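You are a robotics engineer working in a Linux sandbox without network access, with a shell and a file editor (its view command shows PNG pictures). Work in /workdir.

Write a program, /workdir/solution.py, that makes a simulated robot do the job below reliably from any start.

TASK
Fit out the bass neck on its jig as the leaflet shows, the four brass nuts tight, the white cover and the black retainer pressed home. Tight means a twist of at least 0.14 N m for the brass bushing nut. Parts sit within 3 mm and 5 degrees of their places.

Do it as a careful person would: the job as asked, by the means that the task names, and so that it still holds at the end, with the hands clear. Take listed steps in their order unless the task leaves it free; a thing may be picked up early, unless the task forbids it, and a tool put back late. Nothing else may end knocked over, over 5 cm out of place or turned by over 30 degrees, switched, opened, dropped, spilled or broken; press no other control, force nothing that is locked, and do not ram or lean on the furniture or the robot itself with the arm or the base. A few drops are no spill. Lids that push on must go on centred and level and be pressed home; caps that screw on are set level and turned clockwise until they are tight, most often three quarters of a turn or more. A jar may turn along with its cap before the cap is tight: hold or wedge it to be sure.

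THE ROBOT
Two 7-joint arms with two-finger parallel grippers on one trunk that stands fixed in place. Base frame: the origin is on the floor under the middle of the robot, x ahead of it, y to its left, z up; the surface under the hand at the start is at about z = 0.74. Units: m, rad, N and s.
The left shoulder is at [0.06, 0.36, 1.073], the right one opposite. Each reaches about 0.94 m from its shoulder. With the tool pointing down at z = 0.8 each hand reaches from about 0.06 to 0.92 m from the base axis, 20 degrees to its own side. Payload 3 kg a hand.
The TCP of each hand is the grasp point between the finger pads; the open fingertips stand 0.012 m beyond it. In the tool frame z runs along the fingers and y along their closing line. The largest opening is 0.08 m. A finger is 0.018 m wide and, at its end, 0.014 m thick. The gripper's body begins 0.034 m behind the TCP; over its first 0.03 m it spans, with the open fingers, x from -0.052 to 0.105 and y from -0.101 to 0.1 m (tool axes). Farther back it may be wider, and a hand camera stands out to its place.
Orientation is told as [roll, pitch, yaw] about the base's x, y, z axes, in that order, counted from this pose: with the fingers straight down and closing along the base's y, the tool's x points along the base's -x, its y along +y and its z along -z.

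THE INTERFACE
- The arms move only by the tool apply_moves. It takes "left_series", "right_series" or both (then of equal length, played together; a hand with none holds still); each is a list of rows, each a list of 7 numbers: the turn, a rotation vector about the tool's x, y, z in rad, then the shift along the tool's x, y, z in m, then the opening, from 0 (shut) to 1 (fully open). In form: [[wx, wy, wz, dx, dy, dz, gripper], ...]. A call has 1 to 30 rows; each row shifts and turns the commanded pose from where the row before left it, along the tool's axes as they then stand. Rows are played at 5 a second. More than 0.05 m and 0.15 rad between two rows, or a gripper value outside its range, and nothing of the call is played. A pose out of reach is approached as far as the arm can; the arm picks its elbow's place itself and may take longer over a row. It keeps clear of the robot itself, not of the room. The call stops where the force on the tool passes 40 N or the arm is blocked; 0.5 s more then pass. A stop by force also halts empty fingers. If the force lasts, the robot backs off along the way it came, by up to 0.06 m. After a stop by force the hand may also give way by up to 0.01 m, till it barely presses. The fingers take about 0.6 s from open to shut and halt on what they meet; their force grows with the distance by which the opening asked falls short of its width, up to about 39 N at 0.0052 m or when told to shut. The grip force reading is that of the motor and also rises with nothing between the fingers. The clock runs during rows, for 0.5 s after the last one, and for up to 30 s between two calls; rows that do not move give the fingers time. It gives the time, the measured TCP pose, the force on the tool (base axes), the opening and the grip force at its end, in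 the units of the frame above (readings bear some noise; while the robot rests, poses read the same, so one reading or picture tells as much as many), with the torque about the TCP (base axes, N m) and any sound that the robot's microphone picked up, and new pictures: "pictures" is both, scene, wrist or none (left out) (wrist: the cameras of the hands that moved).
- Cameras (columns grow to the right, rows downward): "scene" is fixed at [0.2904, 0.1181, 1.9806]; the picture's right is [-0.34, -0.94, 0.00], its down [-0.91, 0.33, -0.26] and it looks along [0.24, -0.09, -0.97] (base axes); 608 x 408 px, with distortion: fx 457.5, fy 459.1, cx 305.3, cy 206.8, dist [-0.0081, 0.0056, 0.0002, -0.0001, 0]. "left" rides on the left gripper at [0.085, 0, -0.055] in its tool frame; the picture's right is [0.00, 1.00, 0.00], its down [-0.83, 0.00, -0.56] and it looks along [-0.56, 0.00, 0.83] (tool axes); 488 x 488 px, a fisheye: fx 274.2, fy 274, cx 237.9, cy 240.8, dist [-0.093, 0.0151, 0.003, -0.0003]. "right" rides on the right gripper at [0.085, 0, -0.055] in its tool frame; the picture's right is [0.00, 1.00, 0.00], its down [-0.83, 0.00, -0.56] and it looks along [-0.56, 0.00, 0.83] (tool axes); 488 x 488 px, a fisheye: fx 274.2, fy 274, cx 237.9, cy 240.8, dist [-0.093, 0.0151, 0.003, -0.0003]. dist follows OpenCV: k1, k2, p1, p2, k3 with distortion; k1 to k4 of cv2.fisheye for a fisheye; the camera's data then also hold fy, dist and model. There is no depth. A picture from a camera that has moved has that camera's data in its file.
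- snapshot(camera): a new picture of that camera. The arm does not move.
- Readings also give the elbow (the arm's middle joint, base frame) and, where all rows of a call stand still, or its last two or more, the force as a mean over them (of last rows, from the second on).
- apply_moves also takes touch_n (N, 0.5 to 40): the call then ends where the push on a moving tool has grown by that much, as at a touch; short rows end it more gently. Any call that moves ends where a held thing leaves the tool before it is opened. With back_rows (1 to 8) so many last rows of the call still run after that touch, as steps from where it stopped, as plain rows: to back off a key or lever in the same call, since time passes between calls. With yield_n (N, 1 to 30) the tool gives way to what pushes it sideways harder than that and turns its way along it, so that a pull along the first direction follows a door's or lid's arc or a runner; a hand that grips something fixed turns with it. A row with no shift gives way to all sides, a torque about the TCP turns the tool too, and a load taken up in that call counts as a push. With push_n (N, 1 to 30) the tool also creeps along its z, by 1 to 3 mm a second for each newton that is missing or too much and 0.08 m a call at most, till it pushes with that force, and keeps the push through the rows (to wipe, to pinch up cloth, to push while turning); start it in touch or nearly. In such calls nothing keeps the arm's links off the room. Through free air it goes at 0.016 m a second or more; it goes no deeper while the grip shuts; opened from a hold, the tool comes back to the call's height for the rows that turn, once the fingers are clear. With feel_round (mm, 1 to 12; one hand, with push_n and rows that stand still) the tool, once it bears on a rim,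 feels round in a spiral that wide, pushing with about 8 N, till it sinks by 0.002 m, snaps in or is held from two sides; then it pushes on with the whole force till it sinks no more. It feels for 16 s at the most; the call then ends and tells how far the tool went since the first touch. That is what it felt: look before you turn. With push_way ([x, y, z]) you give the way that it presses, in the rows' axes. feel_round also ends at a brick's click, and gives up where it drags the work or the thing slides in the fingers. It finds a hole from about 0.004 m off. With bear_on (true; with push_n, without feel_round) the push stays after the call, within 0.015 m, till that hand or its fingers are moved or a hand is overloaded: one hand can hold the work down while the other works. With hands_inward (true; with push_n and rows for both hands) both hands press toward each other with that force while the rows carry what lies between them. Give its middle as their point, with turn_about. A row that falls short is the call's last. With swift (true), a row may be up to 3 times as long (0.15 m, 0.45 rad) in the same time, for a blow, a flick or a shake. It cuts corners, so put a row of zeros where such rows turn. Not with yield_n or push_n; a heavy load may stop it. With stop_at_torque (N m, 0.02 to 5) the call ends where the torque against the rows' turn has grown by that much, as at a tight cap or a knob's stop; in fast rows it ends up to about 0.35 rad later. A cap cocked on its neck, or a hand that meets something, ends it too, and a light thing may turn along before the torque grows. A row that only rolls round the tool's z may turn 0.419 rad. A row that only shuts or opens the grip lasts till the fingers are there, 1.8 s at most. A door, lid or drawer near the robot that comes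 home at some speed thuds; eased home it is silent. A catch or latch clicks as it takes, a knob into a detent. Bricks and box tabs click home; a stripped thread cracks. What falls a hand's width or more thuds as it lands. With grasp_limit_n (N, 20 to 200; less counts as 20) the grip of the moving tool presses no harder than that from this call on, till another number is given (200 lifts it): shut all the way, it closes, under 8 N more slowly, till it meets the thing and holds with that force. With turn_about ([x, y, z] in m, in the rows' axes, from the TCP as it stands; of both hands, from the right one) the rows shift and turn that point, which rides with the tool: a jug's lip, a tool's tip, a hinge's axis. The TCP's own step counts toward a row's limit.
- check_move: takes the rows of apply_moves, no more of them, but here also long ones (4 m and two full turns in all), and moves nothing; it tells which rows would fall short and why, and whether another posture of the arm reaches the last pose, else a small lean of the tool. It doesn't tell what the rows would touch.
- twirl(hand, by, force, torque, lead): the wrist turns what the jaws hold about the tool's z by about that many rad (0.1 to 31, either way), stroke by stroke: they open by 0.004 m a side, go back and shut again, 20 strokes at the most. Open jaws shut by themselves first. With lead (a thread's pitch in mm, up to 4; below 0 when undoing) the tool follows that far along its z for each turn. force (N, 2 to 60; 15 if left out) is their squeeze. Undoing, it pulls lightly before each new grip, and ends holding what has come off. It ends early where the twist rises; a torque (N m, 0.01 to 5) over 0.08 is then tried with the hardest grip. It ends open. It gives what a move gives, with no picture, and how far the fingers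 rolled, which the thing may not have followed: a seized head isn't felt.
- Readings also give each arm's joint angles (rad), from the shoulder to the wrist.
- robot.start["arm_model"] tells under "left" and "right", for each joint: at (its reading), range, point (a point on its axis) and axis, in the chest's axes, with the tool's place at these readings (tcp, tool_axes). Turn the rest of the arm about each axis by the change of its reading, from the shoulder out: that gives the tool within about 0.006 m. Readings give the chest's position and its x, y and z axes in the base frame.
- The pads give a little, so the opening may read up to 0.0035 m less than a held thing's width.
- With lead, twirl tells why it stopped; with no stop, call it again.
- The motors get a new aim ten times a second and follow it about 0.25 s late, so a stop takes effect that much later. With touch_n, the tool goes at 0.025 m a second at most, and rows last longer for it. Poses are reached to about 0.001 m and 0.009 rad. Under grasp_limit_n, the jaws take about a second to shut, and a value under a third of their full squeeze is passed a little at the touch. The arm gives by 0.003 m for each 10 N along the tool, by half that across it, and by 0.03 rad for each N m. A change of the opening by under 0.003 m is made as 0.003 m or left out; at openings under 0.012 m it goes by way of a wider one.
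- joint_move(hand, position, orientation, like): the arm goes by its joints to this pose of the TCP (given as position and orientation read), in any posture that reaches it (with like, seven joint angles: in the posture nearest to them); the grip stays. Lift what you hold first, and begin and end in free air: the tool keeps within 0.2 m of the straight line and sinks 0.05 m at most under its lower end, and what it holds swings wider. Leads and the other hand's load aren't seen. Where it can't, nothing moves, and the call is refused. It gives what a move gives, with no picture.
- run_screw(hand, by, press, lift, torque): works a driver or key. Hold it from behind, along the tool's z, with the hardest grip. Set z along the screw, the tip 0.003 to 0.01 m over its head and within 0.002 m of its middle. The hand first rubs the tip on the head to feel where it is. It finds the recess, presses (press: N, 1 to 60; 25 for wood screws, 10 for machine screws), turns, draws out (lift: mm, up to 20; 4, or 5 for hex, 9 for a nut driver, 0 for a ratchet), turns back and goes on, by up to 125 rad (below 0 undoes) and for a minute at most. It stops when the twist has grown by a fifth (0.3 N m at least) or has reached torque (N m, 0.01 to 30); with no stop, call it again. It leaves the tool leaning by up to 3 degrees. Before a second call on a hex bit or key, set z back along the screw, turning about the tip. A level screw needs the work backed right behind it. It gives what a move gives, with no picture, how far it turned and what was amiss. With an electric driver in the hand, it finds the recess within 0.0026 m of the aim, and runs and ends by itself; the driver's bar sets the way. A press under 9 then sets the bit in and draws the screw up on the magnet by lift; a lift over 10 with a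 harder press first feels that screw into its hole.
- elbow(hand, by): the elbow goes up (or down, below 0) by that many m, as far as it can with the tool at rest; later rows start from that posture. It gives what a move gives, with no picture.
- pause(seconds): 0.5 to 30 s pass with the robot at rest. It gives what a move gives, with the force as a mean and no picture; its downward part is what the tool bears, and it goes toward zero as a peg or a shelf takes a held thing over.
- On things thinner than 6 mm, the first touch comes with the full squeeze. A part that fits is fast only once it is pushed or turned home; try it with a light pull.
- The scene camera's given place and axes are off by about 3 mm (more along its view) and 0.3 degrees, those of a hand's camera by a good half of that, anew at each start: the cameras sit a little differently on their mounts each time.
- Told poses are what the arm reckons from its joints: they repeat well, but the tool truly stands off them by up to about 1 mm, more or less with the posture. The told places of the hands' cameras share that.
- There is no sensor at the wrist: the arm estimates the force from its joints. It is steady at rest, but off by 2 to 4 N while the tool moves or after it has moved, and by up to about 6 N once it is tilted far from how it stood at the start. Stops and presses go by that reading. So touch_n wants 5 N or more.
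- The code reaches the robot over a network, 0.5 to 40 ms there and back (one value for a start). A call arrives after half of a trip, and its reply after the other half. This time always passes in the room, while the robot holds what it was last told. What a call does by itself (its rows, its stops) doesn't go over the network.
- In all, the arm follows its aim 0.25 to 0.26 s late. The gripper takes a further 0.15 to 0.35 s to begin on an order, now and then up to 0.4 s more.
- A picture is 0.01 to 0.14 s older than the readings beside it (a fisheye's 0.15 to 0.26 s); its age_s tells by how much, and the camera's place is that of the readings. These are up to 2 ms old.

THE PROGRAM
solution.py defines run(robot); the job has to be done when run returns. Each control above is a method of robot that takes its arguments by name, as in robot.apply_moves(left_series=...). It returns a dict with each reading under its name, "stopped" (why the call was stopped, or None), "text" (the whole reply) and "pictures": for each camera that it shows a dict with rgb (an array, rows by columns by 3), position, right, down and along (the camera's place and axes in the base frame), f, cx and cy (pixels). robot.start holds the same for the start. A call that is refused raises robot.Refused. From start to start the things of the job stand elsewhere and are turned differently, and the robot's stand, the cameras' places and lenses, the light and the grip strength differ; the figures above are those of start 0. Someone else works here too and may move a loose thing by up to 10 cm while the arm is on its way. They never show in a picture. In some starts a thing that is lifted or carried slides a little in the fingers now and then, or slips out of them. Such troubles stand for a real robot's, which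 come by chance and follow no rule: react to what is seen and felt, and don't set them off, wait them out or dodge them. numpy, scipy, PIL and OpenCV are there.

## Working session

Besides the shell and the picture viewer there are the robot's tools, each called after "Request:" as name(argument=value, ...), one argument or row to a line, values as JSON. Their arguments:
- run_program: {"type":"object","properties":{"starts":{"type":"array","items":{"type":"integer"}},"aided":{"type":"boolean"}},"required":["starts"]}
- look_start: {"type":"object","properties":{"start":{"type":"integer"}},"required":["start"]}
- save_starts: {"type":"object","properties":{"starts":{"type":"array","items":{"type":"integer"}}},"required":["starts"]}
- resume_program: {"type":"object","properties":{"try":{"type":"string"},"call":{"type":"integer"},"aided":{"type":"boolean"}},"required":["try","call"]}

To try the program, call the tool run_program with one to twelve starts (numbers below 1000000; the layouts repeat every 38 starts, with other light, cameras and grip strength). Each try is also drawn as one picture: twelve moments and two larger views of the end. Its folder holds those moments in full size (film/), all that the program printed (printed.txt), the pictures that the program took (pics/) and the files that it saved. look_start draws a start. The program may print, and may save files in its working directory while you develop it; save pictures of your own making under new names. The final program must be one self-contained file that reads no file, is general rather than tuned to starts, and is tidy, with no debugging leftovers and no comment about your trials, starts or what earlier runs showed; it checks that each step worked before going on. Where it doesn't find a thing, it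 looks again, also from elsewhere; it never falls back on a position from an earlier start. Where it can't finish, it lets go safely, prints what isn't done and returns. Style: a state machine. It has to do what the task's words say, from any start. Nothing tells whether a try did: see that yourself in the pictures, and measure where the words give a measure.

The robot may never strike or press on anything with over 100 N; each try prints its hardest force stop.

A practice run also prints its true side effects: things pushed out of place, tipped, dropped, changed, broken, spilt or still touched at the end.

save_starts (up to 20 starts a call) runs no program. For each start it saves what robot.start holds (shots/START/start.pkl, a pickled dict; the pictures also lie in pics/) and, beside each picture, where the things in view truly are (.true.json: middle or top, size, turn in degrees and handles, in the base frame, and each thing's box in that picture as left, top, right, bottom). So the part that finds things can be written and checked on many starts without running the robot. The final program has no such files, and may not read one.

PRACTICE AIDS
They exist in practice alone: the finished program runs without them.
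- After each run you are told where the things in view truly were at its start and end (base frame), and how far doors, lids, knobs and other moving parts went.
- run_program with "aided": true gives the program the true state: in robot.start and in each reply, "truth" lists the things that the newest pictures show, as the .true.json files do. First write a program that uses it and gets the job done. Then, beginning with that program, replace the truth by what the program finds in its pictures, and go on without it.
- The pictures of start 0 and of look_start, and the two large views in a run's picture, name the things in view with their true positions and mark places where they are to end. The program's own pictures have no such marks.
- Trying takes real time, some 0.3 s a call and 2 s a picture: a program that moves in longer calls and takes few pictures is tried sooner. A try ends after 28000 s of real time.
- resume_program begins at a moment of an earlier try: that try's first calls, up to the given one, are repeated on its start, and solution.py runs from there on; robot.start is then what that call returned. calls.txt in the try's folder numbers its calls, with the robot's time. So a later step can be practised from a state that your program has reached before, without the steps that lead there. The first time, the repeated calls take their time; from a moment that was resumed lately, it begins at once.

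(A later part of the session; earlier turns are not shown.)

Request:
run_program(
  starts=[4,5,6,7],
  aided=true,
)

```text
start 4: the program ran to its end; ended at 1269 s after 723 calls; force stops 0; side effects: none; picture: runs/019_start4/film.png
truly, at the start (base frame, m): machine head middle [0.393, -0.156, 0.767], turned -45.0 degrees; machine head middle [0.458, -0.235, 0.767], turned -107.0 degrees; machine head middle [0.48, -0.296, 0.767], turned -85.0 degrees; machine head middle [0.419, -0.444, 0.767], turned -118.0 degrees; bass neck middle [0.439, 0.282, 0.753], turned -88.0 degrees; headstock washer middle [0.575, -0.177, 0.757], turned -90.0 degrees; headstock washer middle [0.575, -0.229, 0.757], turned -90.0 degrees; headstock washer middle [0.575, -0.281, 0.757], turned -90.0 degrees; headstock washer middle [0.575, -0.333, 0.757], turned -90.0 degrees; bone string nut middle [0.408, -0.318, 0.746], turned -158.0 degrees; brass bushing nut middle [0.545, -0.047, 0.744], turned 114.0 degrees; brass bushing nut middle [0.602, -0.38, 0.744], turned -12.0 degrees; brass bushing nut middle [0.692, -0.013, 0.744], turned 148.0 degrees; brass bushing nut middle [0.484, -0.17, 0.744], turned -21.0 degrees; truss rod cover middle [0.658, -0.408, 0.745], turned -118.0 degrees; round string retainer middle [0.708, -0.478, 0.75], turned -104.0 degrees
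truly, at the end (base frame, m): machine head middle [0.662, -0.06, 0.797], turned -91.0 degrees; machine head middle [0.568, -0.059, 0.797], turned 88.0 degrees; machine head middle [0.662, 0.005, 0.797], turned -91.0 degrees; machine head middle [0.569, 0.005, 0.797], turned 90.0 degrees; bass neck middle [0.615, 0.267, 0.797], turned -90.0 degrees; headstock washer middle [0.639, -0.06, 0.8], turned -42.0 degrees; headstock washer middle [0.591, -0.06, 0.8], turned -32.0 degrees; headstock washer middle [0.591, 0.005, 0.8], turned -32.0 degrees; headstock washer middle [0.64, 0.005, 0.8], turned -36.0 degrees; bone string nut middle [0.616, 0.087, 0.811], turned 90.0 degrees; brass bushing nut middle [0.591, 0.005, 0.804], turned -46.0 degrees; brass bushing nut middle [0.591, -0.06, 0.804], turned -47.0 degrees; brass bushing nut middle [0.639, 0.005, 0.804], turned -166.0 degrees; brass bushing nut middle [0.639, -0.06, 0.804], turned -48.0 degrees; truss rod cover middle [0.616, 0.049, 0.798], turned -90.0 degrees; round string retainer middle [0.616, -0.027, 0.8], turned -58.0 degrees
State.DONE {'CLEAR': 1, 'NUTS': 5} [719 t=1269] real 2952

start 5: the program ran to its end; ended at 2695 s after 1283 calls; force stops 1, the hardest at 40 N; side effects: none; picture: runs/019_start5/film.png
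truly, at the start (base frame, m): machine head middle [0.322, -0.201, 0.767], turned -168.0 degrees; machine head middle [0.339, -0.314, 0.767], turned -174.0 degrees; machine head middle [0.418, -0.264, 0.767], turned -33.0 degrees; machine head middle [0.376, -0.17, 0.767], turned -173.0 degrees; bass neck middle [0.385, 0.314, 0.753], turned -93.0 degrees; headstock washer middle [0.525, -0.077, 0.757], turned -90.0 degrees; headstock washer middle [0.525, -0.129, 0.757], turned -90.0 degrees; headstock washer middle [0.525, -0.181, 0.757], turned -90.0 degrees; headstock washer middle [0.525, -0.233, 0.757], turned -90.0 degrees; bone string nut middle [0.616, -0.047, 0.754], turned -71.0 degrees; brass bushing nut middle [0.48, 0.152, 0.744], turned -113.0 degrees; brass bushing nut middle [0.458, -0.127, 0.744], turned 162.0 degrees; brass bushing nut middle [0.505, -0.383, 0.744], turned 30.0 degrees; brass bushing nut middle [0.657, -0.302, 0.744], turned -6.0 degrees; truss rod cover middle [0.538, -0.02, 0.745], turned 26.0 degrees; round string retainer middle [0.446, -0.197, 0.75], turned -77.0 degrees
truly, at the end (base frame, m): machine head middle [0.612, 0.039, 0.797], turned -92.0 degrees; machine head middle [0.612, 0.104, 0.797], turned -92.0 degrees; machine head middle [0.518, 0.106, 0.797], turned 88.0 degrees; machine head middle [0.518, 0.041, 0.797], turned 88.0 degrees; bass neck middle [0.563, 0.366, 0.797], turned -90.0 degrees; headstock washer middle [0.541, 0.105, 0.8], turned -33.0 degrees; headstock washer middle [0.589, 0.04, 0.8], turned -31.0 degrees; headstock washer middle [0.589, 0.105, 0.8], turned -16.0 degrees; bone string nut middle [0.565, 0.187, 0.811], turned 91.0 degrees; brass bushing nut middle [0.541, 0.105, 0.804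], turned -30.0 degrees; brass bushing nut middle [0.589, 0.04, 0.804], turned 133.0 degrees; brass bushing nut middle [0.589, 0.105, 0.804], turned 28.0 degrees; brass bushing nut middle [0.541, 0.04, 0.804], turned 29.0 degrees; truss rod cover middle [0.565, 0.149, 0.799], turned -89.0 degrees; round string retainer middle [0.565, 0.072, 0.8], turned -60.0 degrees
State.STUCK {'MACHINE_HEADS': 1, 'NUTS': 4, 'COVER': 8} [1279 t=2695] real 5609

start 6: the program ran to its end; ended at 661 s after 367 calls; force stops 0; side effects: none; picture: runs/019_start6/film.png
truly, at the start (base frame, m): machine head middle [0.408, -0.197, 0.767], turned 67.0 degrees; machine head middle [0.363, -0.296, 0.767], turned -66.0 degrees; machine head middle [0.474, -0.464, 0.767], turned 122.0 degrees; machine head middle [0.397, -0.39, 0.767], turned 170.0 degrees; bass neck middle [0.375, 0.227, 0.753], turned -89.0 degrees; headstock washer middle [0.525, -0.227, 0.757], turned -90.0 degrees; headstock washer middle [0.525, -0.279, 0.757], turned -90.0 degrees; headstock washer middle [0.525, -0.331, 0.757], turned -90.0 degrees; headstock washer middle [0.525, -0.383, 0.757], turned -90.0 degrees; bone string nut middle [0.587, -0.345, 0.754], turned -13.0 degrees; brass bushing nut middle [0.55, -0.444, 0.744], turned 125.0 degrees; brass bushing nut middle [0.696, -0.264, 0.744], turned 80.0 degrees; brass bushing nut middle [0.73, -0.461, 0.744], turned 46.0 degrees; brass bushing nut middle [0.466, -0.026, 0.744], turned -99.0 degrees; truss rod cover middle [0.594, -0.271, 0.753], turned -178.0 degrees; round string retainer middle [0.537, -0.184, 0.75], turned 54.0 degrees
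truly, at the end (base frame, m): machine head middle [0.612, -0.11, 0.797], turned -91.0 degrees; machine head middle [0.518, -0.045, 0.797], turned 90.0 degrees; machine head middle [0.519, -0.11, 0.797], turned 90.0 degrees; machine head middle [0.612, -0.045, 0.797], turned -90.0 degrees; bass neck middle [0.565, 0.216, 0.797], turned -90.0 degrees; headstock washer middle [0.59, -0.11, 0.8], turned -35.0 degrees; headstock washer middle [0.59, -0.045, 0.8], turned -127.0 degrees; headstock washer middle [0.542, -0.11, 0.8], turned -50.0 degrees; headstock washer middle [0.373, -0.145, 0.741], turned -35.0 degrees; bone string nut middle [0.587, -0.345, 0.754], turned -13.0 degrees; brass bushing nut middle [0.55, -0.444, 0.744], turned 125.0 degrees; brass bushing nut middle [0.696, -0.264, 0.744], turned 80.0 degrees; brass bushing nut middle [0.73, -0.461, 0.744], turned 46.0 degrees; brass bushing nut middle [0.466, -0.026, 0.744], turned -99.0 degrees; truss rod cover middle [0.594, -0.271, 0.753], turned -178.0 degrees; round string retainer middle [0.537, -0.184, 0.75], turned 54.0 degrees
State.STUCK {'NECK': 2, 'WASHERS': 9} [367 t=660] real 1140

start 7: the program ran to its end; ended at 1249 s after 757 calls; force stops 0; side effects: none; picture: runs/019_start7/film.png
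truly, at the start (base frame, m): machine head middle [0.455, -0.222, 0.767], turned 21.0 degrees; machine head middle [0.392, -0.187, 0.767], turned 174.0 degrees; machine head middle [0.391, -0.36, 0.767], turned 26.0 degrees; machine head middle [0.48, -0.367, 0.767], turned -118.0 degrees; bass neck middle [0.46, 0.326, 0.753], turned -96.0 degrees; headstock washer middle [0.58, -0.193, 0.757], turned -85.0 degrees; headstock washer middle [0.585, -0.245, 0.757], turned -85.0 degrees; headstock washer middle [0.589, -0.297, 0.757], turned -85.0 degrees; headstock washer middle [0.593, -0.349, 0.757], turned -85.0 degrees; bone string nut middle [0.818, -0.229, 0.746], turned 142.0 degrees; brass bushing nut middle [0.516, -0.146, 0.744], turned 110.0 degrees; brass bushing nut middle [0.464, -0.088, 0.744], turned -147.0 degrees; brass bushing nut middle [0.438, -0.292, 0.744], turned -27.0 degrees; brass bushing nut middle [0.611, -0.473, 0.744], turned 171.0 degrees; truss rod cover middle [0.535, -0.091, 0.745], turned -73.0 degrees; round string retainer middle [0.525, -0.446, 0.75], turned -63.0 degrees
truly, at the end (base frame, m): machine head middle [0.662, -0.06, 0.797], turned -91.0 degrees; machine head middle [0.662, 0.005, 0.797], turned -91.0 degrees; machine head middle [0.568, 0.005, 0.797], turned 90.0 degrees; machine head middle [0.568, -0.059, 0.797], turned 89.0 degrees; bass neck middle [0.614, 0.267, 0.797], turned -90.0 degrees; headstock washer middle [0.64, -0.06, 0.8], turned -36.0 degrees; headstock washer middle [0.591, 0.005, 0.8], turned -52.0 degrees; headstock washer middle [0.639, 0.005, 0.8], turned -26.0 degrees; headstock washer middle [0.591, -0.059, 0.8], turned -27.0 degrees; bone string nut middle [0.615, 0.087, 0.811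], turned 89.0 degrees; brass bushing nut middle [0.639, -0.06, 0.804], turned 74.0 degrees; brass bushing nut middle [0.591, -0.06, 0.804], turned -166.0 degrees; brass bushing nut middle [0.639, 0.005, 0.804], turned -46.0 degrees; brass bushing nut middle [0.591, 0.005, 0.804], turned -166.0 degrees; truss rod cover middle [0.615, 0.05, 0.798], turned -90.0 degrees; round string retainer middle [0.615, -0.027, 0.8], turned -18.0 degrees
State.DONE {'MACHINE_HEADS': 1, 'NUTS': 4, 'COVER': 1} [753 t=1249] real 2969
```

```bash
cd /workdir && cut -c1-260 runs/019_start4/trace.txt
```

```text
[37 t=72]  found in 28s [('mach', [394.0, -154.0, 767.0], np.float64(0.65), 0), ('mach', [459.0, -234.0, 767.0], np.float64(0.67), 0), ('mach', [481.0, -295.0, 767.0], np.float64(0.63), 0), ('mach', [419.0, -443.0, 767.0], np.float64(0.66), 0), ('cove', [658.0
[44 t=119]  examine bone nut [407.9, -316.63, 739.94] [-0.0, -0.0, 112.23] -> ['[408.47, -317.69, 739.89] [-0.0, -0.0, 112.37]']
[48 t=127]  examine retainer [708.31, -477.69, 740.0] [-0.0, -0.0, 0.0] -> ['[708.52, -477.81, 740.02] [-0.0, -0.0, 0.0]']
[49 t=129] STATE CLEAR real 241
[49 t=129] MOVE brass nut [694.0, -12.0, 744.0] spot right>right cost 0.1 lean 0,0 w19 p0.0
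[51 t=134]  sure brass nut [-0.33, -0.32, 0.01] [-0.0, -0.0, -0.96] s=0.71 n=109
[54 t=138]  grasp w 0.0182 want 0.019 miss [-0.59, 0.0, 0.41]
[57 t=144]  inhand [0.02, -0.04, -0.16] [0.17, -0.78, -0.25] s=0.92 n=82 | best [0.12, -0.07, -0.24] [0.43, -0.84, -0.34] s=0.92 n=82  0.0182
[66 t=157]  examine brass nut [558.6, -453.43, 740.32] [-0.18, 0.07, 59.78] -> ['[557.46, -451.69, 739.9] [-0.0, -0.0, -0.14]']
[66 t=157] MOVE brass nut [546.0, -46.0, 744.0] spot right>right cost 1.7 lean 0,0 w21 p1.1
[68 t=164]  sure brass nut [0.02, -0.8, 0.01] [-0.0, -0.0, -0.0] s=0.74 n=138
[72 t=169]  grasp w 0.0269 want 0.0212 miss None
CLEAR: the fingers did not shut on the brass nut as they should
[73 t=170] STATE RECOVER real 304
[80 t=184]  found in 0s []
[80 t=184]  search_near [ 0.546 -0.046  0.744] missing {}
[81 t=186] STATE CLEAR real 325
[81 t=186] MOVE brass nut [546.0, -47.0, 744.0] spot right>right cost 1.7 lean 0,0 w21 p1.1
[84 t=196]  sure brass nut [-0.46, 0.59, 0.01] [-0.0, 0.0, -8.32] s=0.75 n=79
[87 t=199]  grasp w 0.0182 want 0.0212 miss [0.49, 0.0, -1.07]
[90 t=206]  inhand [-0.31, 0.05, -0.48] [-0.08, -0.45, 0.9] s=0.51 n=98 | best [-1.08, 0.0, 0.03] [0.07, -0.72, 1.63] s=0.87 n=101 WIDE 0.0182
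[99 t=219]  examine brass nut [617.09, -483.62, 740.24] [-0.3, 0.05, -90.23] -> ['[618.02, -482.3, 739.89] [-0.0, -0.0, 31.56]']
[100 t=225] STATE MACHINE_HEADS real 394
[100 t=225] MOVE machine head [394.0, -154.0, 767.0] seat right>right cost 0.0 lean 0,0 w14 p0.0
[102 t=233]  sure machine head [0.46, -1.79, -0.02] [-0.0, 0.0, -0.31] s=0.61 n=244
[105 t=236]  grasp w 0.0133 want 0.0137 miss [0.04, 0.0, -0.9]
[108 t=241]  inhand [0.03, -0.04, -0.1] [-0.26, 0.75, -0.22] s=0.53 n=113 | best [0.03, -0.04, -0.1] [-0.26, 0.75, -0.22] s=0.53 n=113  0.0133
[108 t=241]  base [0.11, -0.06, -0.17] [-0.01, -0.0, -0.03] s=0.80 n=229
[113 t=247]  insert True off [-0.06, -0.5, 0.92] [0.21, 0.34, -0.3]
[116 t=251]  seen_in machine head 1 True [0.53, -0.05, -0.11] [-0.08, 0.05, -0.02] s=0.62 n=210 off [0.6, -0.0, -0.1]  TRUE [0.662, -0.06, 0.797] -90.0 0
[116 t=251] MOVE machine head [459.0, -234.0, 767.0] seat right>right cost 0.2 lean 0,0 w14 p0.0
[118 t=256]  sure machine head [0.82, -1.04, -0.01] [-0.0, 0.0, -0.21] s=0.53 n=250
[121 t=260]  grasp w 0.0133 want 0.0137 miss [-0.37, 0.0, -0.45]
[124 t=266]  inhand [-0.04, 0.22, 0.33] [-0.29, 0.29, -0.27] s=0.59 n=167 | best [-0.51, 0.37, 0.32] [-0.48, -0.48, -0.51] s=0.59 n=167  0.0133
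[124 t=266]  base [0.03, -0.07, 0.2] [0.0, 0.0, 0.05] s=0.81 n=178
[129 t=285]  push 8 {'feel_round': 3} went [-1.1, -0.6, -3.7] z 799.6 F [1.3, 1.6, -0.7] ['stopped in row 3 (right hand): it sank and bears again, or is held from two sides; the com']
[129 t=285]  insert True off [-1.05, -0.39, 0.67] [0.7, -0.85, -1.45]
[132 t=289]  seen_in machine head 1 True [-0.49, 0.34, -0.26] [1.35, 0.11, 0.66] s=0.54 n=232 off [0.4, 0.6, -0.2]  TRUE [0.568, -0.06, 0.797] 90.0 0
[132 t=289] MOVE machine head [481.0, -295.0, 767.0] seat right>right cost 0.0 lean 0,0 w14 p0.0
[134 t=293]  sure machine head [0.0, -1.61, -0.0] [-0.0, 0.0, 0.26] s=0.63 n=244
[137 t=296]  grasp w 0.0133 want 0.0137 miss [-0.58, 0.0, 0.23]
[140 t=302]  inhand [0.14, -0.07, -0.3] [-0.07, 0.87, 0.34] s=0.59 n=116 | best [2.33, 0.4, -0.24] [-0.52, -0.16, -0.78] s=0.60 n=114  0.0133
[140 t=302]  base [0.11, -0.15, -0.22] [-0.0, -0.0, 0.03] s=0.73 n=200
[145 t=309]  insert True off [0.0, -0.21, 0.22] [0.17, -0.18, 0.04]
[148 t=312]  seen_in machine head 1 True [0.07, 0.03, -0.04] [0.01, 0.23, 0.41] s=0.61 n=210 off [0.2, 0.2, -0.1]  TRUE [0.662, 0.005, 0.797] -90.0 0
[148 t=312] MOVE machine head [419.0, -443.0, 767.0] seat right>right cost 0.1 lean 0,0 w14 p0.0
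[150 t=317]  sure machine head [0.2, -0.63, 0.01] [-0.0, 0.0, -0.61] s=0.56 n=202
[153 t=321]  grasp w 0.0129 want 0.0137 miss [0.08, 0.0, 0.22]
[157 t=330]  inhand [-0.38, -0.17, -0.47] [0.52, -0.32, 0.23] s=0.45 n=84 | best [2.49, -0.61, -1.07] [1.13, -1.99, 0.25] s=0.60 n=83 WIDE 0.0129
[157 t=330]  base [-0.44, 0.13, -0.13] [0.0, -0.01, -0.03] s=0.70 n=172
[163 t=341]  push 8 {'feel_round': 3} went [1.4, 0.7, -0.1] z 799.8 F [-2.4, -0.6, 3.1] ['stopped in row 3 (right hand): it sank and bears again, or is held from two sides; the com']
[163 t=341]  insert True off [1.65, 0.88, 1.95] [-0.33, 0.48, -0.06]
[166 t=344]  seen_in machine head 1 True [0.61, 0.48, 0.09] [0.38, 0.19, -0.51] s=0.59 n=163 off [-0.7, -0.5, 0.2]  TRUE [0.569, 0.006, 0.797] 90.0 0
[167 t=345] STATE NECK real 617
[167 t=345] MOVE neck [441.0, 283.0, 754.0] seat left>left cost 0.9 lean 0,0 w48 p0.0
[171 t=359]  neck [0.37, -0.5, -0.07] [-0.39, -0.08, -0.13] s=0.78 n=661 to goal [-164.52, 15.89, -43.12] [-0.28, -0.09, 2.14]
[175 t=366]  grasp w 0.0476 want 0.048 miss [-0.31, 0.0, 0.02]
[179 t=375]  neck [1.14, -0.31, -5.13] [-0.66, 0.24, -0.13] s=0.71 n=702 to goal [2.42, 0.44, 58.6] [-0.59, 0.44, -0.12]
[181 t=377]  neck [0.32, -1.02, 0.5] [0.0, 0.06, 0.09] s=0.72 n=646 to goal [0.26, -0.43, 44.7] [0.27, 0.1, -0.03]
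[183 t=379]  neck [-0.12, 0.47, -0.03] [-0.13, -0.03, -0.06] s=0.72 n=676 to goal [0.04, 0.43, 27.18] [-0.04, 0.01, -0.04]
[185 t=380]  neck [0.21, 0.21, 0.09] [-0.01, 0.03, -0.03] s=0.72 n=678 to goal [0.05, 0.34, 26.07] [-0.05, 0.04, -0.07]
[188 t=383]  neck [-0.24, -0.01, 0.17] [-0.15, -0.39, -0.09] s=0.66 n=689 to goal [0.11, 0.12, 12.44] [-0.2, -0.35, -0.16]
[197 t=397]  neck end [-0.24, -0.01, 0.17] [-0.15, -0.39, -0.09] s=0.66 n=689 to goal [0.26, -0.1, 0.84] [0.05, -0.05, -0.04]
[198 t=399] STATE WASHERS real 707
[198 t=399] MOVE washer [576.0, -176.0, 757.0] seat right>right cost 0.3 lean 0,0 w23 p0.3
[200 t=405]  sure washer [0.51, -0.39, 0.0] [-0.0, -0.0, 0.0] s=0.73 n=93
[203 t=408]  grasp w 0.0203 want 0.0226 miss [-0.37, 0.0, -0.71]
[206 t=413]  inhand [-0.29, -0.12, -0.17] [0.13, 1.26, -0.01] s=0.33 n=68 | best [0.43, -0.25, -0.08] [0.83, 0.09, -0.01] s=0.86 n=69 WIDE 0.0203
[206 t=413]  base [0.05, 0.09, 0.13] [-0.0, 0.0, -0.22] s=0.75 n=202
[210 t=418]  insert True off [0.22, 0.26, 4.1] [0.12, -0.17, 0.24]
[213 t=422]  seen_in washer 1 True [0.75, -0.47, 0.12] [0.49, -0.32, -0.0] s=0.57 n=67 off [0.5, 0.7, 0.1]  TRUE [0.639, -0.06, 0.8] -43.0 0
[213 t=422] MOVE washer [575.0, -228.0, 757.0] seat right>right cost 0.0 lean 0,0 w23 p0.0
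[215 t=425]  sure washer [1.23, -0.46, 0.01] [-0.0, -0.0, -0.0] s=0.74 n=93
[218 t=428]  grasp w 0.021 want 0.0226 miss [-0.29, 0.0, 0.37]
[221 t=433]  inhand [-0.28, -0.03, -0.49] [0.28, -0.98, 0.02] s=0.77 n=74 | best [-0.23, -0.03, -0.51] [0.94, -1.1, 0.11] s=0.82 n=70  0.021
[221 t=433]  base [0.28, -0.36, 0.1] [0.01, 0.0, 0.47] s=0.75 n=371
[224 t=436]  insert True off [-0.16, 0.29, 3.01] [0.11, -0.29, -0.07]
[227 t=440]  seen_in washer 1 False [-0.18, -1.85, -0.3] [-0.73, 0.26, 0.0] s=0.62 n=66 off [1.5, -0.3, 2.7] 
[231 t=446]  seen_in washer 2 True [-0.68, -0.14, -1.91] [0.4, -0.84, 0.0] s=0.67 n=119 off [0.1, -0.7, 1.1]  TRUE [0.591, -0.06, 0.8] -31.0 0
[231 t=446] MOVE washer [576.0, -332.0, 757.0] seat right>right cost 0.0 lean 0,0 w23 p0.0
[233 t=449]  sure washer [-0.09, -0.46, 0.0] [-0.0, -0.0, -0.0] s=0.75 n=93
[236 t=452]  grasp w 0.0206 want 0.0226 miss [0.39, 0.0, -0.07]
[239 t=458]  inhand [-0.05, -0.05, -0.23] [0.44, -0.85, 0.02] s=0.70 n=68 | best [0.2, -0.04, -0.41] [2.07, -0.87, 0.18] s=0.78 n=67  0.0206
[239 t=458]  base [0.05, 0.3, -0.21] [-0.0, -0.0, -0.36] s=0.73 n=264
[242 t=461]  insert True off [0.6, 0.48, 3.25] [0.13, -0.31, -0.2]
[245 t=465]  seen_in washer 1 False [-0.75, -2.01, -0.33] [-0.98, 0.21, -0.0] s=0.69 n=70 off [1.5, -0.1, 2.9] 
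[249 t=470]  seen_in washer 2 True [-0.26, 0.1, -1.9] [0.43, -1.02, 0.0] s=0.66 n=126 off [-0.1, -0.3, 1.1]  TRUE [0.64, 0.005, 0.8] -35.0 0
[249 t=470] MOVE washer [575.0, -280.0, 757.0] seat right>right cost 0.0 lean 0,0 w23 p0.0
[251 t=474]  sure washer [0.8, -0.31, 0.01] [-0.0, -0.0, 0.0] s=0.73 n=93
[254 t=477]  grasp w 0.021 want 0.0226 miss [0.41, 0.0, 0.06]
[257 t=482]  inhand [-0.2, -0.03, -0.46] [0.2, -0.92, 0.01] s=0.77 n=74 | best [0.0, -0.02, -0.61] [0.7, -1.04, 0.08] s=0.79 n=70  0.021
[257 t=482]  base [0.5, -0.12, 0.47] [0.01, -0.0, 0.27] s=0.68 n=369
[263 t=490]  insert True off [0.18, 0.36, 3.28] [0.47, -0.09, 0.07]
[266 t=493]  seen_in washer 1 True [-0.56, -0.13, 0.07] [0.14, 0.11, -0.0] s=0.65 n=63 off [0.1, -0.6, 0.1]  TRUE [0.591, 0.005, 0.8] -31.0 0
[267 t=494] STATE NUTS real 934
[267 t=494] MOVE brass nut [485.0, -169.0, 744.0] seat right>right cost 0.0 lean 0,0 w19 p0.0
[269 t=498]  sure brass nut [0.75, -0.95, 0.02] [0.0, -0.0, -0.84] s=0.79 n=125
[272 t=501]  grasp w 0.0182 want 0.019 miss [-0.36, 0.0, 0.49]
[275 t=506]  inhand [0.02, -0.03, -0.19] [-0.05, -0.71, -0.3] s=0.86 n=82 | best [0.02, -0.03, -0.19] [-0.05, -0.71, -0.3] s=0.86 n=82  0.0182
[275 t=506]  base [-0.42, 0.26, -0.29] [-0.01, 0.0, -0.37] s=0.75 n=180
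[279 t=511]  insert True off [0.18, 0.16, 5.78] [0.2, -0.08, 0.08]
[282 t=514]  seen_in brass nut 1 True [0.01, -0.57, 0.07] [0.44, 0.02, 0.14] s=0.80 n=100 off [0.4, 0.2, 5.9]  TRUE [0.639, -0.06, 0.81] -16.0 0
[283 t=515] STATE NUTS real 972
[291 t=527]   stroke h=5.8 w 0.0185->0.0185 j -2.347->1.843 calls 2 T=0.04 F=[0.3, 1.4, 0.8] False
[296 t=538]   stroke h=4.3 w 0.0185->0.0185 j -3.042->1.838 calls 2 T=0.19 F=[-2.6, 1.4, 1.5] False
[308 t=554]   stroke h=3.5 w 0.0185->0.0185 j -3.035->1.742 calls 9 T=0.01 F=[-0.2, -0.6, 1.1] False
[313 t=564]   stroke h=2.5 w 0.0185->0.0185 j -2.136->1.852 calls 2 T=0.02 F=[-1.4, 1.9, 0.6] False
[318 t=573]   stroke h=1.6 w 0.0185->0.0185 j -3.037->1.838 calls 2 T=0.07 F=[0.4, 1.1, 4.0] False
[323 t=585]   stroke h=0.5 w 0.0185->0.0185 j -3.06->1.834 calls 2 T=0.05 F=[0.4, 0.1, 0.3] False
[328 t=599]   stroke h=0.1 w 0.0185->0.0185 j -3.047->1.838 calls 2 T=0.02 F=[-0.1, 1.2, 0.9] False
[338 t=615]   stroke h=0.0 w 0.0185->0.0192 j -3.058->0.351 calls 7 T=0.38 F=[-0.1, 1.8, 2.6] True
NUTS: row 1 steps farther than a row can; nothing moved
[340 t=618] STATE RECOVER real 1297
[347 t=631]  found in 0s []
[347 t=631]  search_near [ 0.641 -0.06   0.811] missing {}
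[348 t=632] STATE NUTS real 1330
[348 t=632] MOVE brass nut [603.0, -380.0, 744.0] seat right>right cost 0.3 lean 0,0 w19 p0.3
[350 t=636]  sure brass nut [0.34, -0.68, 0.01] [0.0, -0.0, -0.21] s=0.78 n=123
[353 t=640]  grasp w 0.0182 want 0.019 miss [-0.14, 0.0, -0.49]
[356 t=645]  inhand [0.03, 0.03, 0.14] [0.05, 0.29, -0.3] s=0.30 n=80 | best [-0.26, -0.1, 0.24] [0.33, 2.2, -0.08] s=0.92 n=83 WIDE 0.0182
[356 t=645]  base [0.23, -0.57, 0.21] [0.02, 0.0, 0.38] s=0.79 n=334
[363 t=654]  insert True off [-0.28, -0.17, 5.98] [0.06, -0.24, 0.1]
[366 t=657]  seen_in brass nut 1 True [0.03, -0.16, -0.12] [0.74, -0.11, -0.38] s=0.87 n=99 off [0.4, -0.3, 5.9]  TRUE [0.591, -0.06, 0.81] -15.0 0
[367 t=658] STATE NUTS real 1405
[374 t=669]   stroke h=5.9 w 0.0182->0.0182 j -3.264->1.831 calls 2 T=0.23 F=[-3.0, 2.0, 3.9] False
[379 t=680]   stroke h=4.3 w 0.0185->0.0185 j -3.019->1.833 calls 2 T=0.08 F=[-1.3, -0.1, 3.9] False
[400 t=703]   stroke h=3.0 w 0.0185->0.0185 j -3.007->1.848 calls 18 T=0.04 F=[0.5, 0.1, 0.6] False
[405 t=713]   stroke h=2.1 w 0.0185->0.0185 j -2.997->1.834 calls 2 T=0.1 F=[-0.2, -0.3, 5.3] False
[410 t=726]   stroke h=1.0 w 0.0185->0.0185 j -3.019->1.833 calls 2 T=0.02 F=[-1.5, 1.0, 0.8] False
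[422 t=747]   stroke h=0.6 w 0.0185->0.0185 j -3.032->1.745 calls 9 T=0.06 F=[0.4, 0.8, 0.1] False
[427 t=759]   stroke h=0.4 w 0.0185->0.0185 j -2.122->1.843 calls 2 T=0.07 F=[-0.3, 0.7, 0.9] False
[438 t=775]   stroke h=-0.1 w 0.0185->0.0196 j -3.023->-0.546 calls 8 T=0.51 F=[-1.5, 0.2, 3.1] True
NUTS: row 1 steps farther than a row can; nothing moved
[440 t=777] STATE RECOVER real 1805
[447 t=794]  found in 0s []
[447 t=794]  search_near [ 0.592 -0.06   0.811] missing {}
[448 t=795] STATE NUTS real 1831
[448 t=795] MOVE brass nut [557.0, -452.0, 744.0] seat right>right cost 0.0 lean 0,0 w19 p0.0
[450 t=800]  sure brass nut [0.27, -0.08, 0.02] [0.0, -0.0, -0.22] s=0.77 n=124
[453 t=804]  grasp w 0.0185 want 0.019 miss [-0.45, 0.0, -0.18]
[456 t=810]  inhand [-0.04, -0.04, -0.25] [0.09, -0.46, -0.28] s=0.90 n=85 | best [0.16, -0.04, -0.39] [0.17, -0.42, -0.38] s=0.90 n=85  0.0185
[456 t=810]  base [-0.24, 0.13, -0.22] [-0.01, -0.0, -0.34] s=0.74 n=292
[461 t=816]  insert True off [-0.3, 0.48, 5.15] [-0.12, 0.02, 0.09]
[464 t=819]  seen_in brass nut 1 True [0.05, 0.32, 0.36] [0.92, -0.43, -1.6] s=0.76 n=102 off [-0.7, -0.3, 5.5]  TRUE [0.639, 0.005, 0.81] -136.0 0
[465 t=820] STATE NUTS real 1879
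[472 t=830]   stroke h=4.9 w 0.0185->0.0185 j -3.288->1.848 calls 2 T=0.02 F=[-0.6, 1.9, -0.1] False
[477 t=840]   stroke h=3.6 w 0.0185->0.0185 j -3.1->1.852 calls 2 T=0.07 F=[-0.9, 1.1, -0.2] False
[482 t=850]   stroke h=2.7 w 0.0185->0.0185 j -3.1->1.85 calls 2 T=0.14 F=[-2.5, 0.3, 2.8] False
[487 t=863]   stroke h=1.1 w 0.0185->0.0185 j -3.11->1.862 calls 2 T=0.07 F=[-0.3, 0.5, 1.6] False
[492 t=878]   stroke h=1.4 w 0.0185->0.0185 j -3.094->1.854 calls 2 T=0.06 F=[-2.8, 2.7, 0.2] False
[505 t=900]   stroke h=1.5 w 0.0185->0.0185 j -3.114->1.862 calls 10 T=0.01 F=[0.3, -1.0, 0.5] False
[510 t=913]   stroke h=1.3 w 0.0185->0.0185 j -3.096->1.848 calls 2 T=-0.05 F=[-1.3, -0.3, -0.1] False
[518 t=925]   stroke h=1.2 w 0.0182->0.0189 j -3.1->-1.695 calls 5 T=0.39 F=[0.7, -1.7, 0.7] True
NUTS: row 1 steps farther than a row can; nothing moved
[520 t=927] STATE RECOVER real 2218
[527 t=941]  found in 0s []
[527 t=941]  search_near [0.641 0.006 0.81 ] missing {}
[528 t=942] STATE NUTS real 2243
[528 t=942] MOVE brass nut [618.0, -482.0, 744.0] seat right>right cost 0.0 lean 0,0 w19 p0.0
[530 t=948]  sure brass nut [0.14, -0.25, 0.02] [0.0, -0.0, -0.97] s=0.78 n=125
[533 t=951]  grasp w 0.0185 want 0.019 miss [-0.51, 0.0, 0.55]
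NUTS: the right hand did not get to where it should
[536 t=958] STATE RECOVER real 2268
[543 t=972]  found in 1s [('bras', [600.0, -147.0, 752.0], np.float64(0.64), 0)]
[543 t=972]  search_near [ 0.598 -0.107  0.854] missing {}
[544 t=974] STATE NUTS real 2292
[544 t=974] MOVE brass nut [600.0, -147.0, 752.0] seat right>right cost 0.0 lean 0,0 w19 p0.0
[546 t=978]  sure brass nut [0.17, -0.3, 0.02] [0.0, -0.0, -1.6] s=0.81 n=124
[549 t=981]  grasp w 0.0185 want 0.019 miss [0.42, 0.0, 0.43]
[552 t=986]  inhand [-0.63, -0.05, -0.91] [-0.06, -0.51, -0.23] s=0.89 n=85 | best [-0.67, -0.04, -0.9] [-0.12, -0.65, -0.4] s=0.90 n=85  0.0185
[552 t=986]  base [0.25, -0.05, 0.25] [0.01, -0.0, -0.32] s=0.69 n=319
[558 t=994]  insert True off [-0.76, 0.32, 6.11] [-0.02, -0.16, -0.03]
[561 t=997]  seen_in brass nut 1 True [0.05, -0.6, -0.01] [0.84, -0.38, -0.93] s=0.85 n=100 off [0.3, -0.7, 6.1]  TRUE [0.591, 0.005, 0.81] -16.0 0
[562 t=998] STATE NUTS real 2338
[570 t=1011]   stroke h=6.1 w 0.0182->0.0182 j -3.187->1.852 calls 2 T=-0.04 F=[-3.8, 0.7, 3.0] False
[575 t=1021]   stroke h=4.9 w 0.0185->0.0185 j -3.087->1.854 calls 2 T=0.08 F=[-3.0, -0.1, 4.2] False
[588 t=1040]   stroke h=3.2 w 0.0185->0.0185 j -3.079->1.854 calls 10 T=-0.03 F=[-1.0, -0.6, 0.2] False
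[593 t=1050]   stroke h=2.3 w 0.0185->0.0185 j -3.061->1.84 calls 2 T=0.0 F=[-2.5, -0.3, 2.1] False
[606 t=1069]   stroke h=1.3 w 0.0185->0.0185 j -3.094->1.861 calls 10 T=-0.07 F=[-0.4, 0.2, 0.5] False
[611 t=1081]   stroke h=1.1 w 0.0185->0.0185 j -3.068->1.841 calls 2 T=-0.01 F=[-0.6, 0.2, 0.0] False
[616 t=1093]   stroke h=1.2 w 0.0182->0.0182 j -3.093->1.85 calls 2 T=-0.01 F=[-1.0, 1.5, 0.1] False
[628 t=1108]   stroke h=0.9 w 0.0182->0.0189 j -3.089->-1.588 calls 9 T=0.22 F=[0.4, -1.3, 1.0] True
NUTS: row 1 steps farther than a row can; nothing moved
[630 t=1111] STATE RECOVER real 2646
[637 t=1124]  found in 0s []
[637 t=1124]  search_near [0.593 0.005 0.811] missing {}
[638 t=1126] STATE NUTS real 2664
[639 t=1127] STATE BONE_NUT real 2665
[639 t=1127] MOVE bone nut [408.0, -318.0, 745.0] seat right>right cost 0.1 lean 0,0 w5 p0.0
[641 t=1131]  sure bone nut [-0.11, -0.46, -0.0] [-0.0, -0.0, -0.2] s=0.90 n=96
[644 t=1134]  grasp w 0.0038 want 0.005 miss [-0.8, 0.0, 0.26]
[647 t=1142]  inhand [-0.13, -0.03, -0.06] [0.03, 0.63, 0.16] s=0.92 n=41 | best [-0.24, -0.11, 0.1] [0.13, 0.76, 0.37] s=0.93 n=41  0.0038
[647 t=1142]  base [-1.74, 0.52, -0.03] [0.04, 0.01, -0.05] s=0.49 n=581
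[653 t=1150]  insert True off [0.21, -0.77, 1.65] [0.05, -0.02, 0.08]
[656 t=1153]  seen_in bone nut 1 True [-0.5, 0.01, -0.01] [-0.4, 0.28, 0.35] s=0.83 n=96 off [-0.3, -0.7, 1.6]  TRUE [0.616, 0.087, 0.811] 90.0 0
[657 t=1154] STATE RETAINER real 2717
[657 t=1154] MOVE retainer [709.0, -478.0, 750.0] seat right>right cost 0.0 lean 0,0 w19 p0.0
[659 t=1159]  sure retainer [0.2, -0.32, 0.0] [-0.0, -0.0, 0.0] s=0.57 n=65
[662 t=1162]  grasp w 0.0178 want 0.0188 miss [0.96, 0.0, 0.43]
[665 t=1168]  inhand [-0.3, 0.07, -0.22] [-0.07, -0.18, 0.0] s=0.66 n=58 | best [-1.24, -0.53, 0.24] [1.17, -1.43, 0.37] s=0.67 n=58  0.0178
[665 t=1168]  base [1.52, -0.92, -0.16] [-0.01, -0.01, 0.52] s=0.67 n=231
[670 t=1190]  push 15 {'feel_round': 2} went [-0.3, -0.2, -7.2] z 815.4 F [2.7, 3.4, 7.1] []
[670 t=1190]  insert True off [-0.31, 0.64, -0.1] [0.02, -0.05, -0.84]
[673 t=1193]  seen_in retainer 1 True [0.51, 0.57, 0.16] [0.18, -0.48, -0.0] s=0.62 n=55 off [-0.5, 0.4, 0.2]  TRUE [0.615, -0.028, 0.802] -58.0 0
[677 t=1201]  push 22 {} went [0.0, 0.3, -1.4] z 822.5 F [-5.7, -4.4, 22.8] ['heard: snap']
[678 t=1203]  push 30 {} went [0.0, 0.1, 0.0] z 822.5 F [-7.7, -6.1, 28.8] []
[680 t=1205]  seen_in retainer 1 True [-0.38, 0.15, -0.11] [-0.3, -0.3, -0.0] s=0.56 n=52 off [-0.2, -0.4, -0.1]  TRUE [0.616, -0.027, 0.8] -58.0 0
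[681 t=1206] STATE COVER real 2831
[681 t=1206] MOVE cover [658.0, -408.0, 745.0] seat right>right cost 0.0 lean 0,0 w22 p0.0
[683 t=1210]  sure cover [-0.0, -0.35, 0.0] [-0.0, -0.0, -0.34] s=0.86 n=126
[686 t=1214]  grasp w 0.0203 want 0.0216 miss [-0.06, 0.0, 0.25]
[689 t=1220]  inhand [0.27, 0.08, 0.12] [-0.12, 0.28, -0.01] s=0.66 n=94 | best [-0.89, -0.03, -0.98] [0.35, -4.9, 0.52] s=0.71 n=93  0.0203
[689 t=1220]  base [-0.15, -0.81, 0.47] [0.01, 0.0, -0.02] s=0.66 n=208
[693 t=1225]  insert True off [0.06, 0.85, 1.21] [0.21, -0.11, 0.09]
[696 t=1228]  seen_in cover 1 True [-0.04, 0.4, 0.25] [0.15, -0.08, -0.39] s=0.83 n=126 off [-1.2, -0.0, 1.5]  TRUE [0.616, 0.049, 0.799] -90.0 0
[700 t=1237]  push 22 {} went [-0.2, 0.5, -1.5] z 815.1 F [-5.5, -4.2, 22.5] ['heard: snap']
[701 t=1239]  push 30 {} went [0.0, 0.3, 0.0] z 815.1 F [-7.5, -6.4, 29.9] []
[703 t=1241]  seen_in cover 1 True [0.24, 1.21, 0.08] [0.22, -1.09, 0.13] s=0.88 n=126 off [-1.2, 0.1, 0.1]  TRUE [0.616, 0.049, 0.798] -90.0 0
[704 t=1242] STATE INSPECT real 2911
[708 t=1249]  seen_in brass nut 2 True [-0.19, 1.53, -1.15] [-0.73, -0.41, -2.56] s=0.61 n=221 off [-1.6, -0.2, -1.2]  TRUE [0.639, -0.06, 0.804] -48.0 0
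[708 t=1249]  seen_in brass nut 2 True [-0.33, 1.6, -0.9] [-0.48, 0.56, -1.63] s=0.68 n=216 off [-1.6, -0.3, -0.9]  TRUE [0.591, -0.06, 0.804] -47.0 0
[708 t=1249]  seen_in brass nut 2 False [-0.41, 1.99, -0.92] [1.0, -0.03, -0.03] s=0.67 n=228 off [-1.9, -0.4, -0.9] 
[712 t=1256]  seen_in brass nut 2 True [-0.57, 1.74, -0.84] [0.22, -0.42, -0.8] s=0.66 n=225 off [-1.7, -0.6, -0.8]  TRUE [0.639, 0.005, 0.804] -166.0 0
[712 t=1256]  seen_in brass nut 2 True [-0.35, 1.69, -0.99] [0.82, 0.98, -0.52] s=0.73 n=234 off [-1.6, -0.3, -1.0]  TRUE [0.591, 0.005, 0.804] -46.0 0
[712 t=1256]  seen_in retainer 2 True [0.28, 1.22, -1.15] [-0.65, 0.09, -0.0] s=0.51 n=108 off [-1.3, 0.3, -1.2]  TRUE [0.616, -0.027, 0.8] -58.0 0
[716 t=1263]  seen_in bone nut 2 True [-0.33, 1.03, 0.94] [-1.12, 0.05, -0.29] s=0.89 n=191 off [-0.3, 1.1, 0.9]  TRUE [0.616, 0.087, 0.811] 90.0 0
[716 t=1263]  seen_in cover 2 True [-0.34, 1.37, -6.02] [0.43, 1.31, -0.33] s=0.70 n=280 off [-1.3, -0.2, -0.0]  TRUE [0.616, 0.049, 0.798] -90.0 0
[717 t=1264] STATE DONE real 2946
The neck is fitted out.
```

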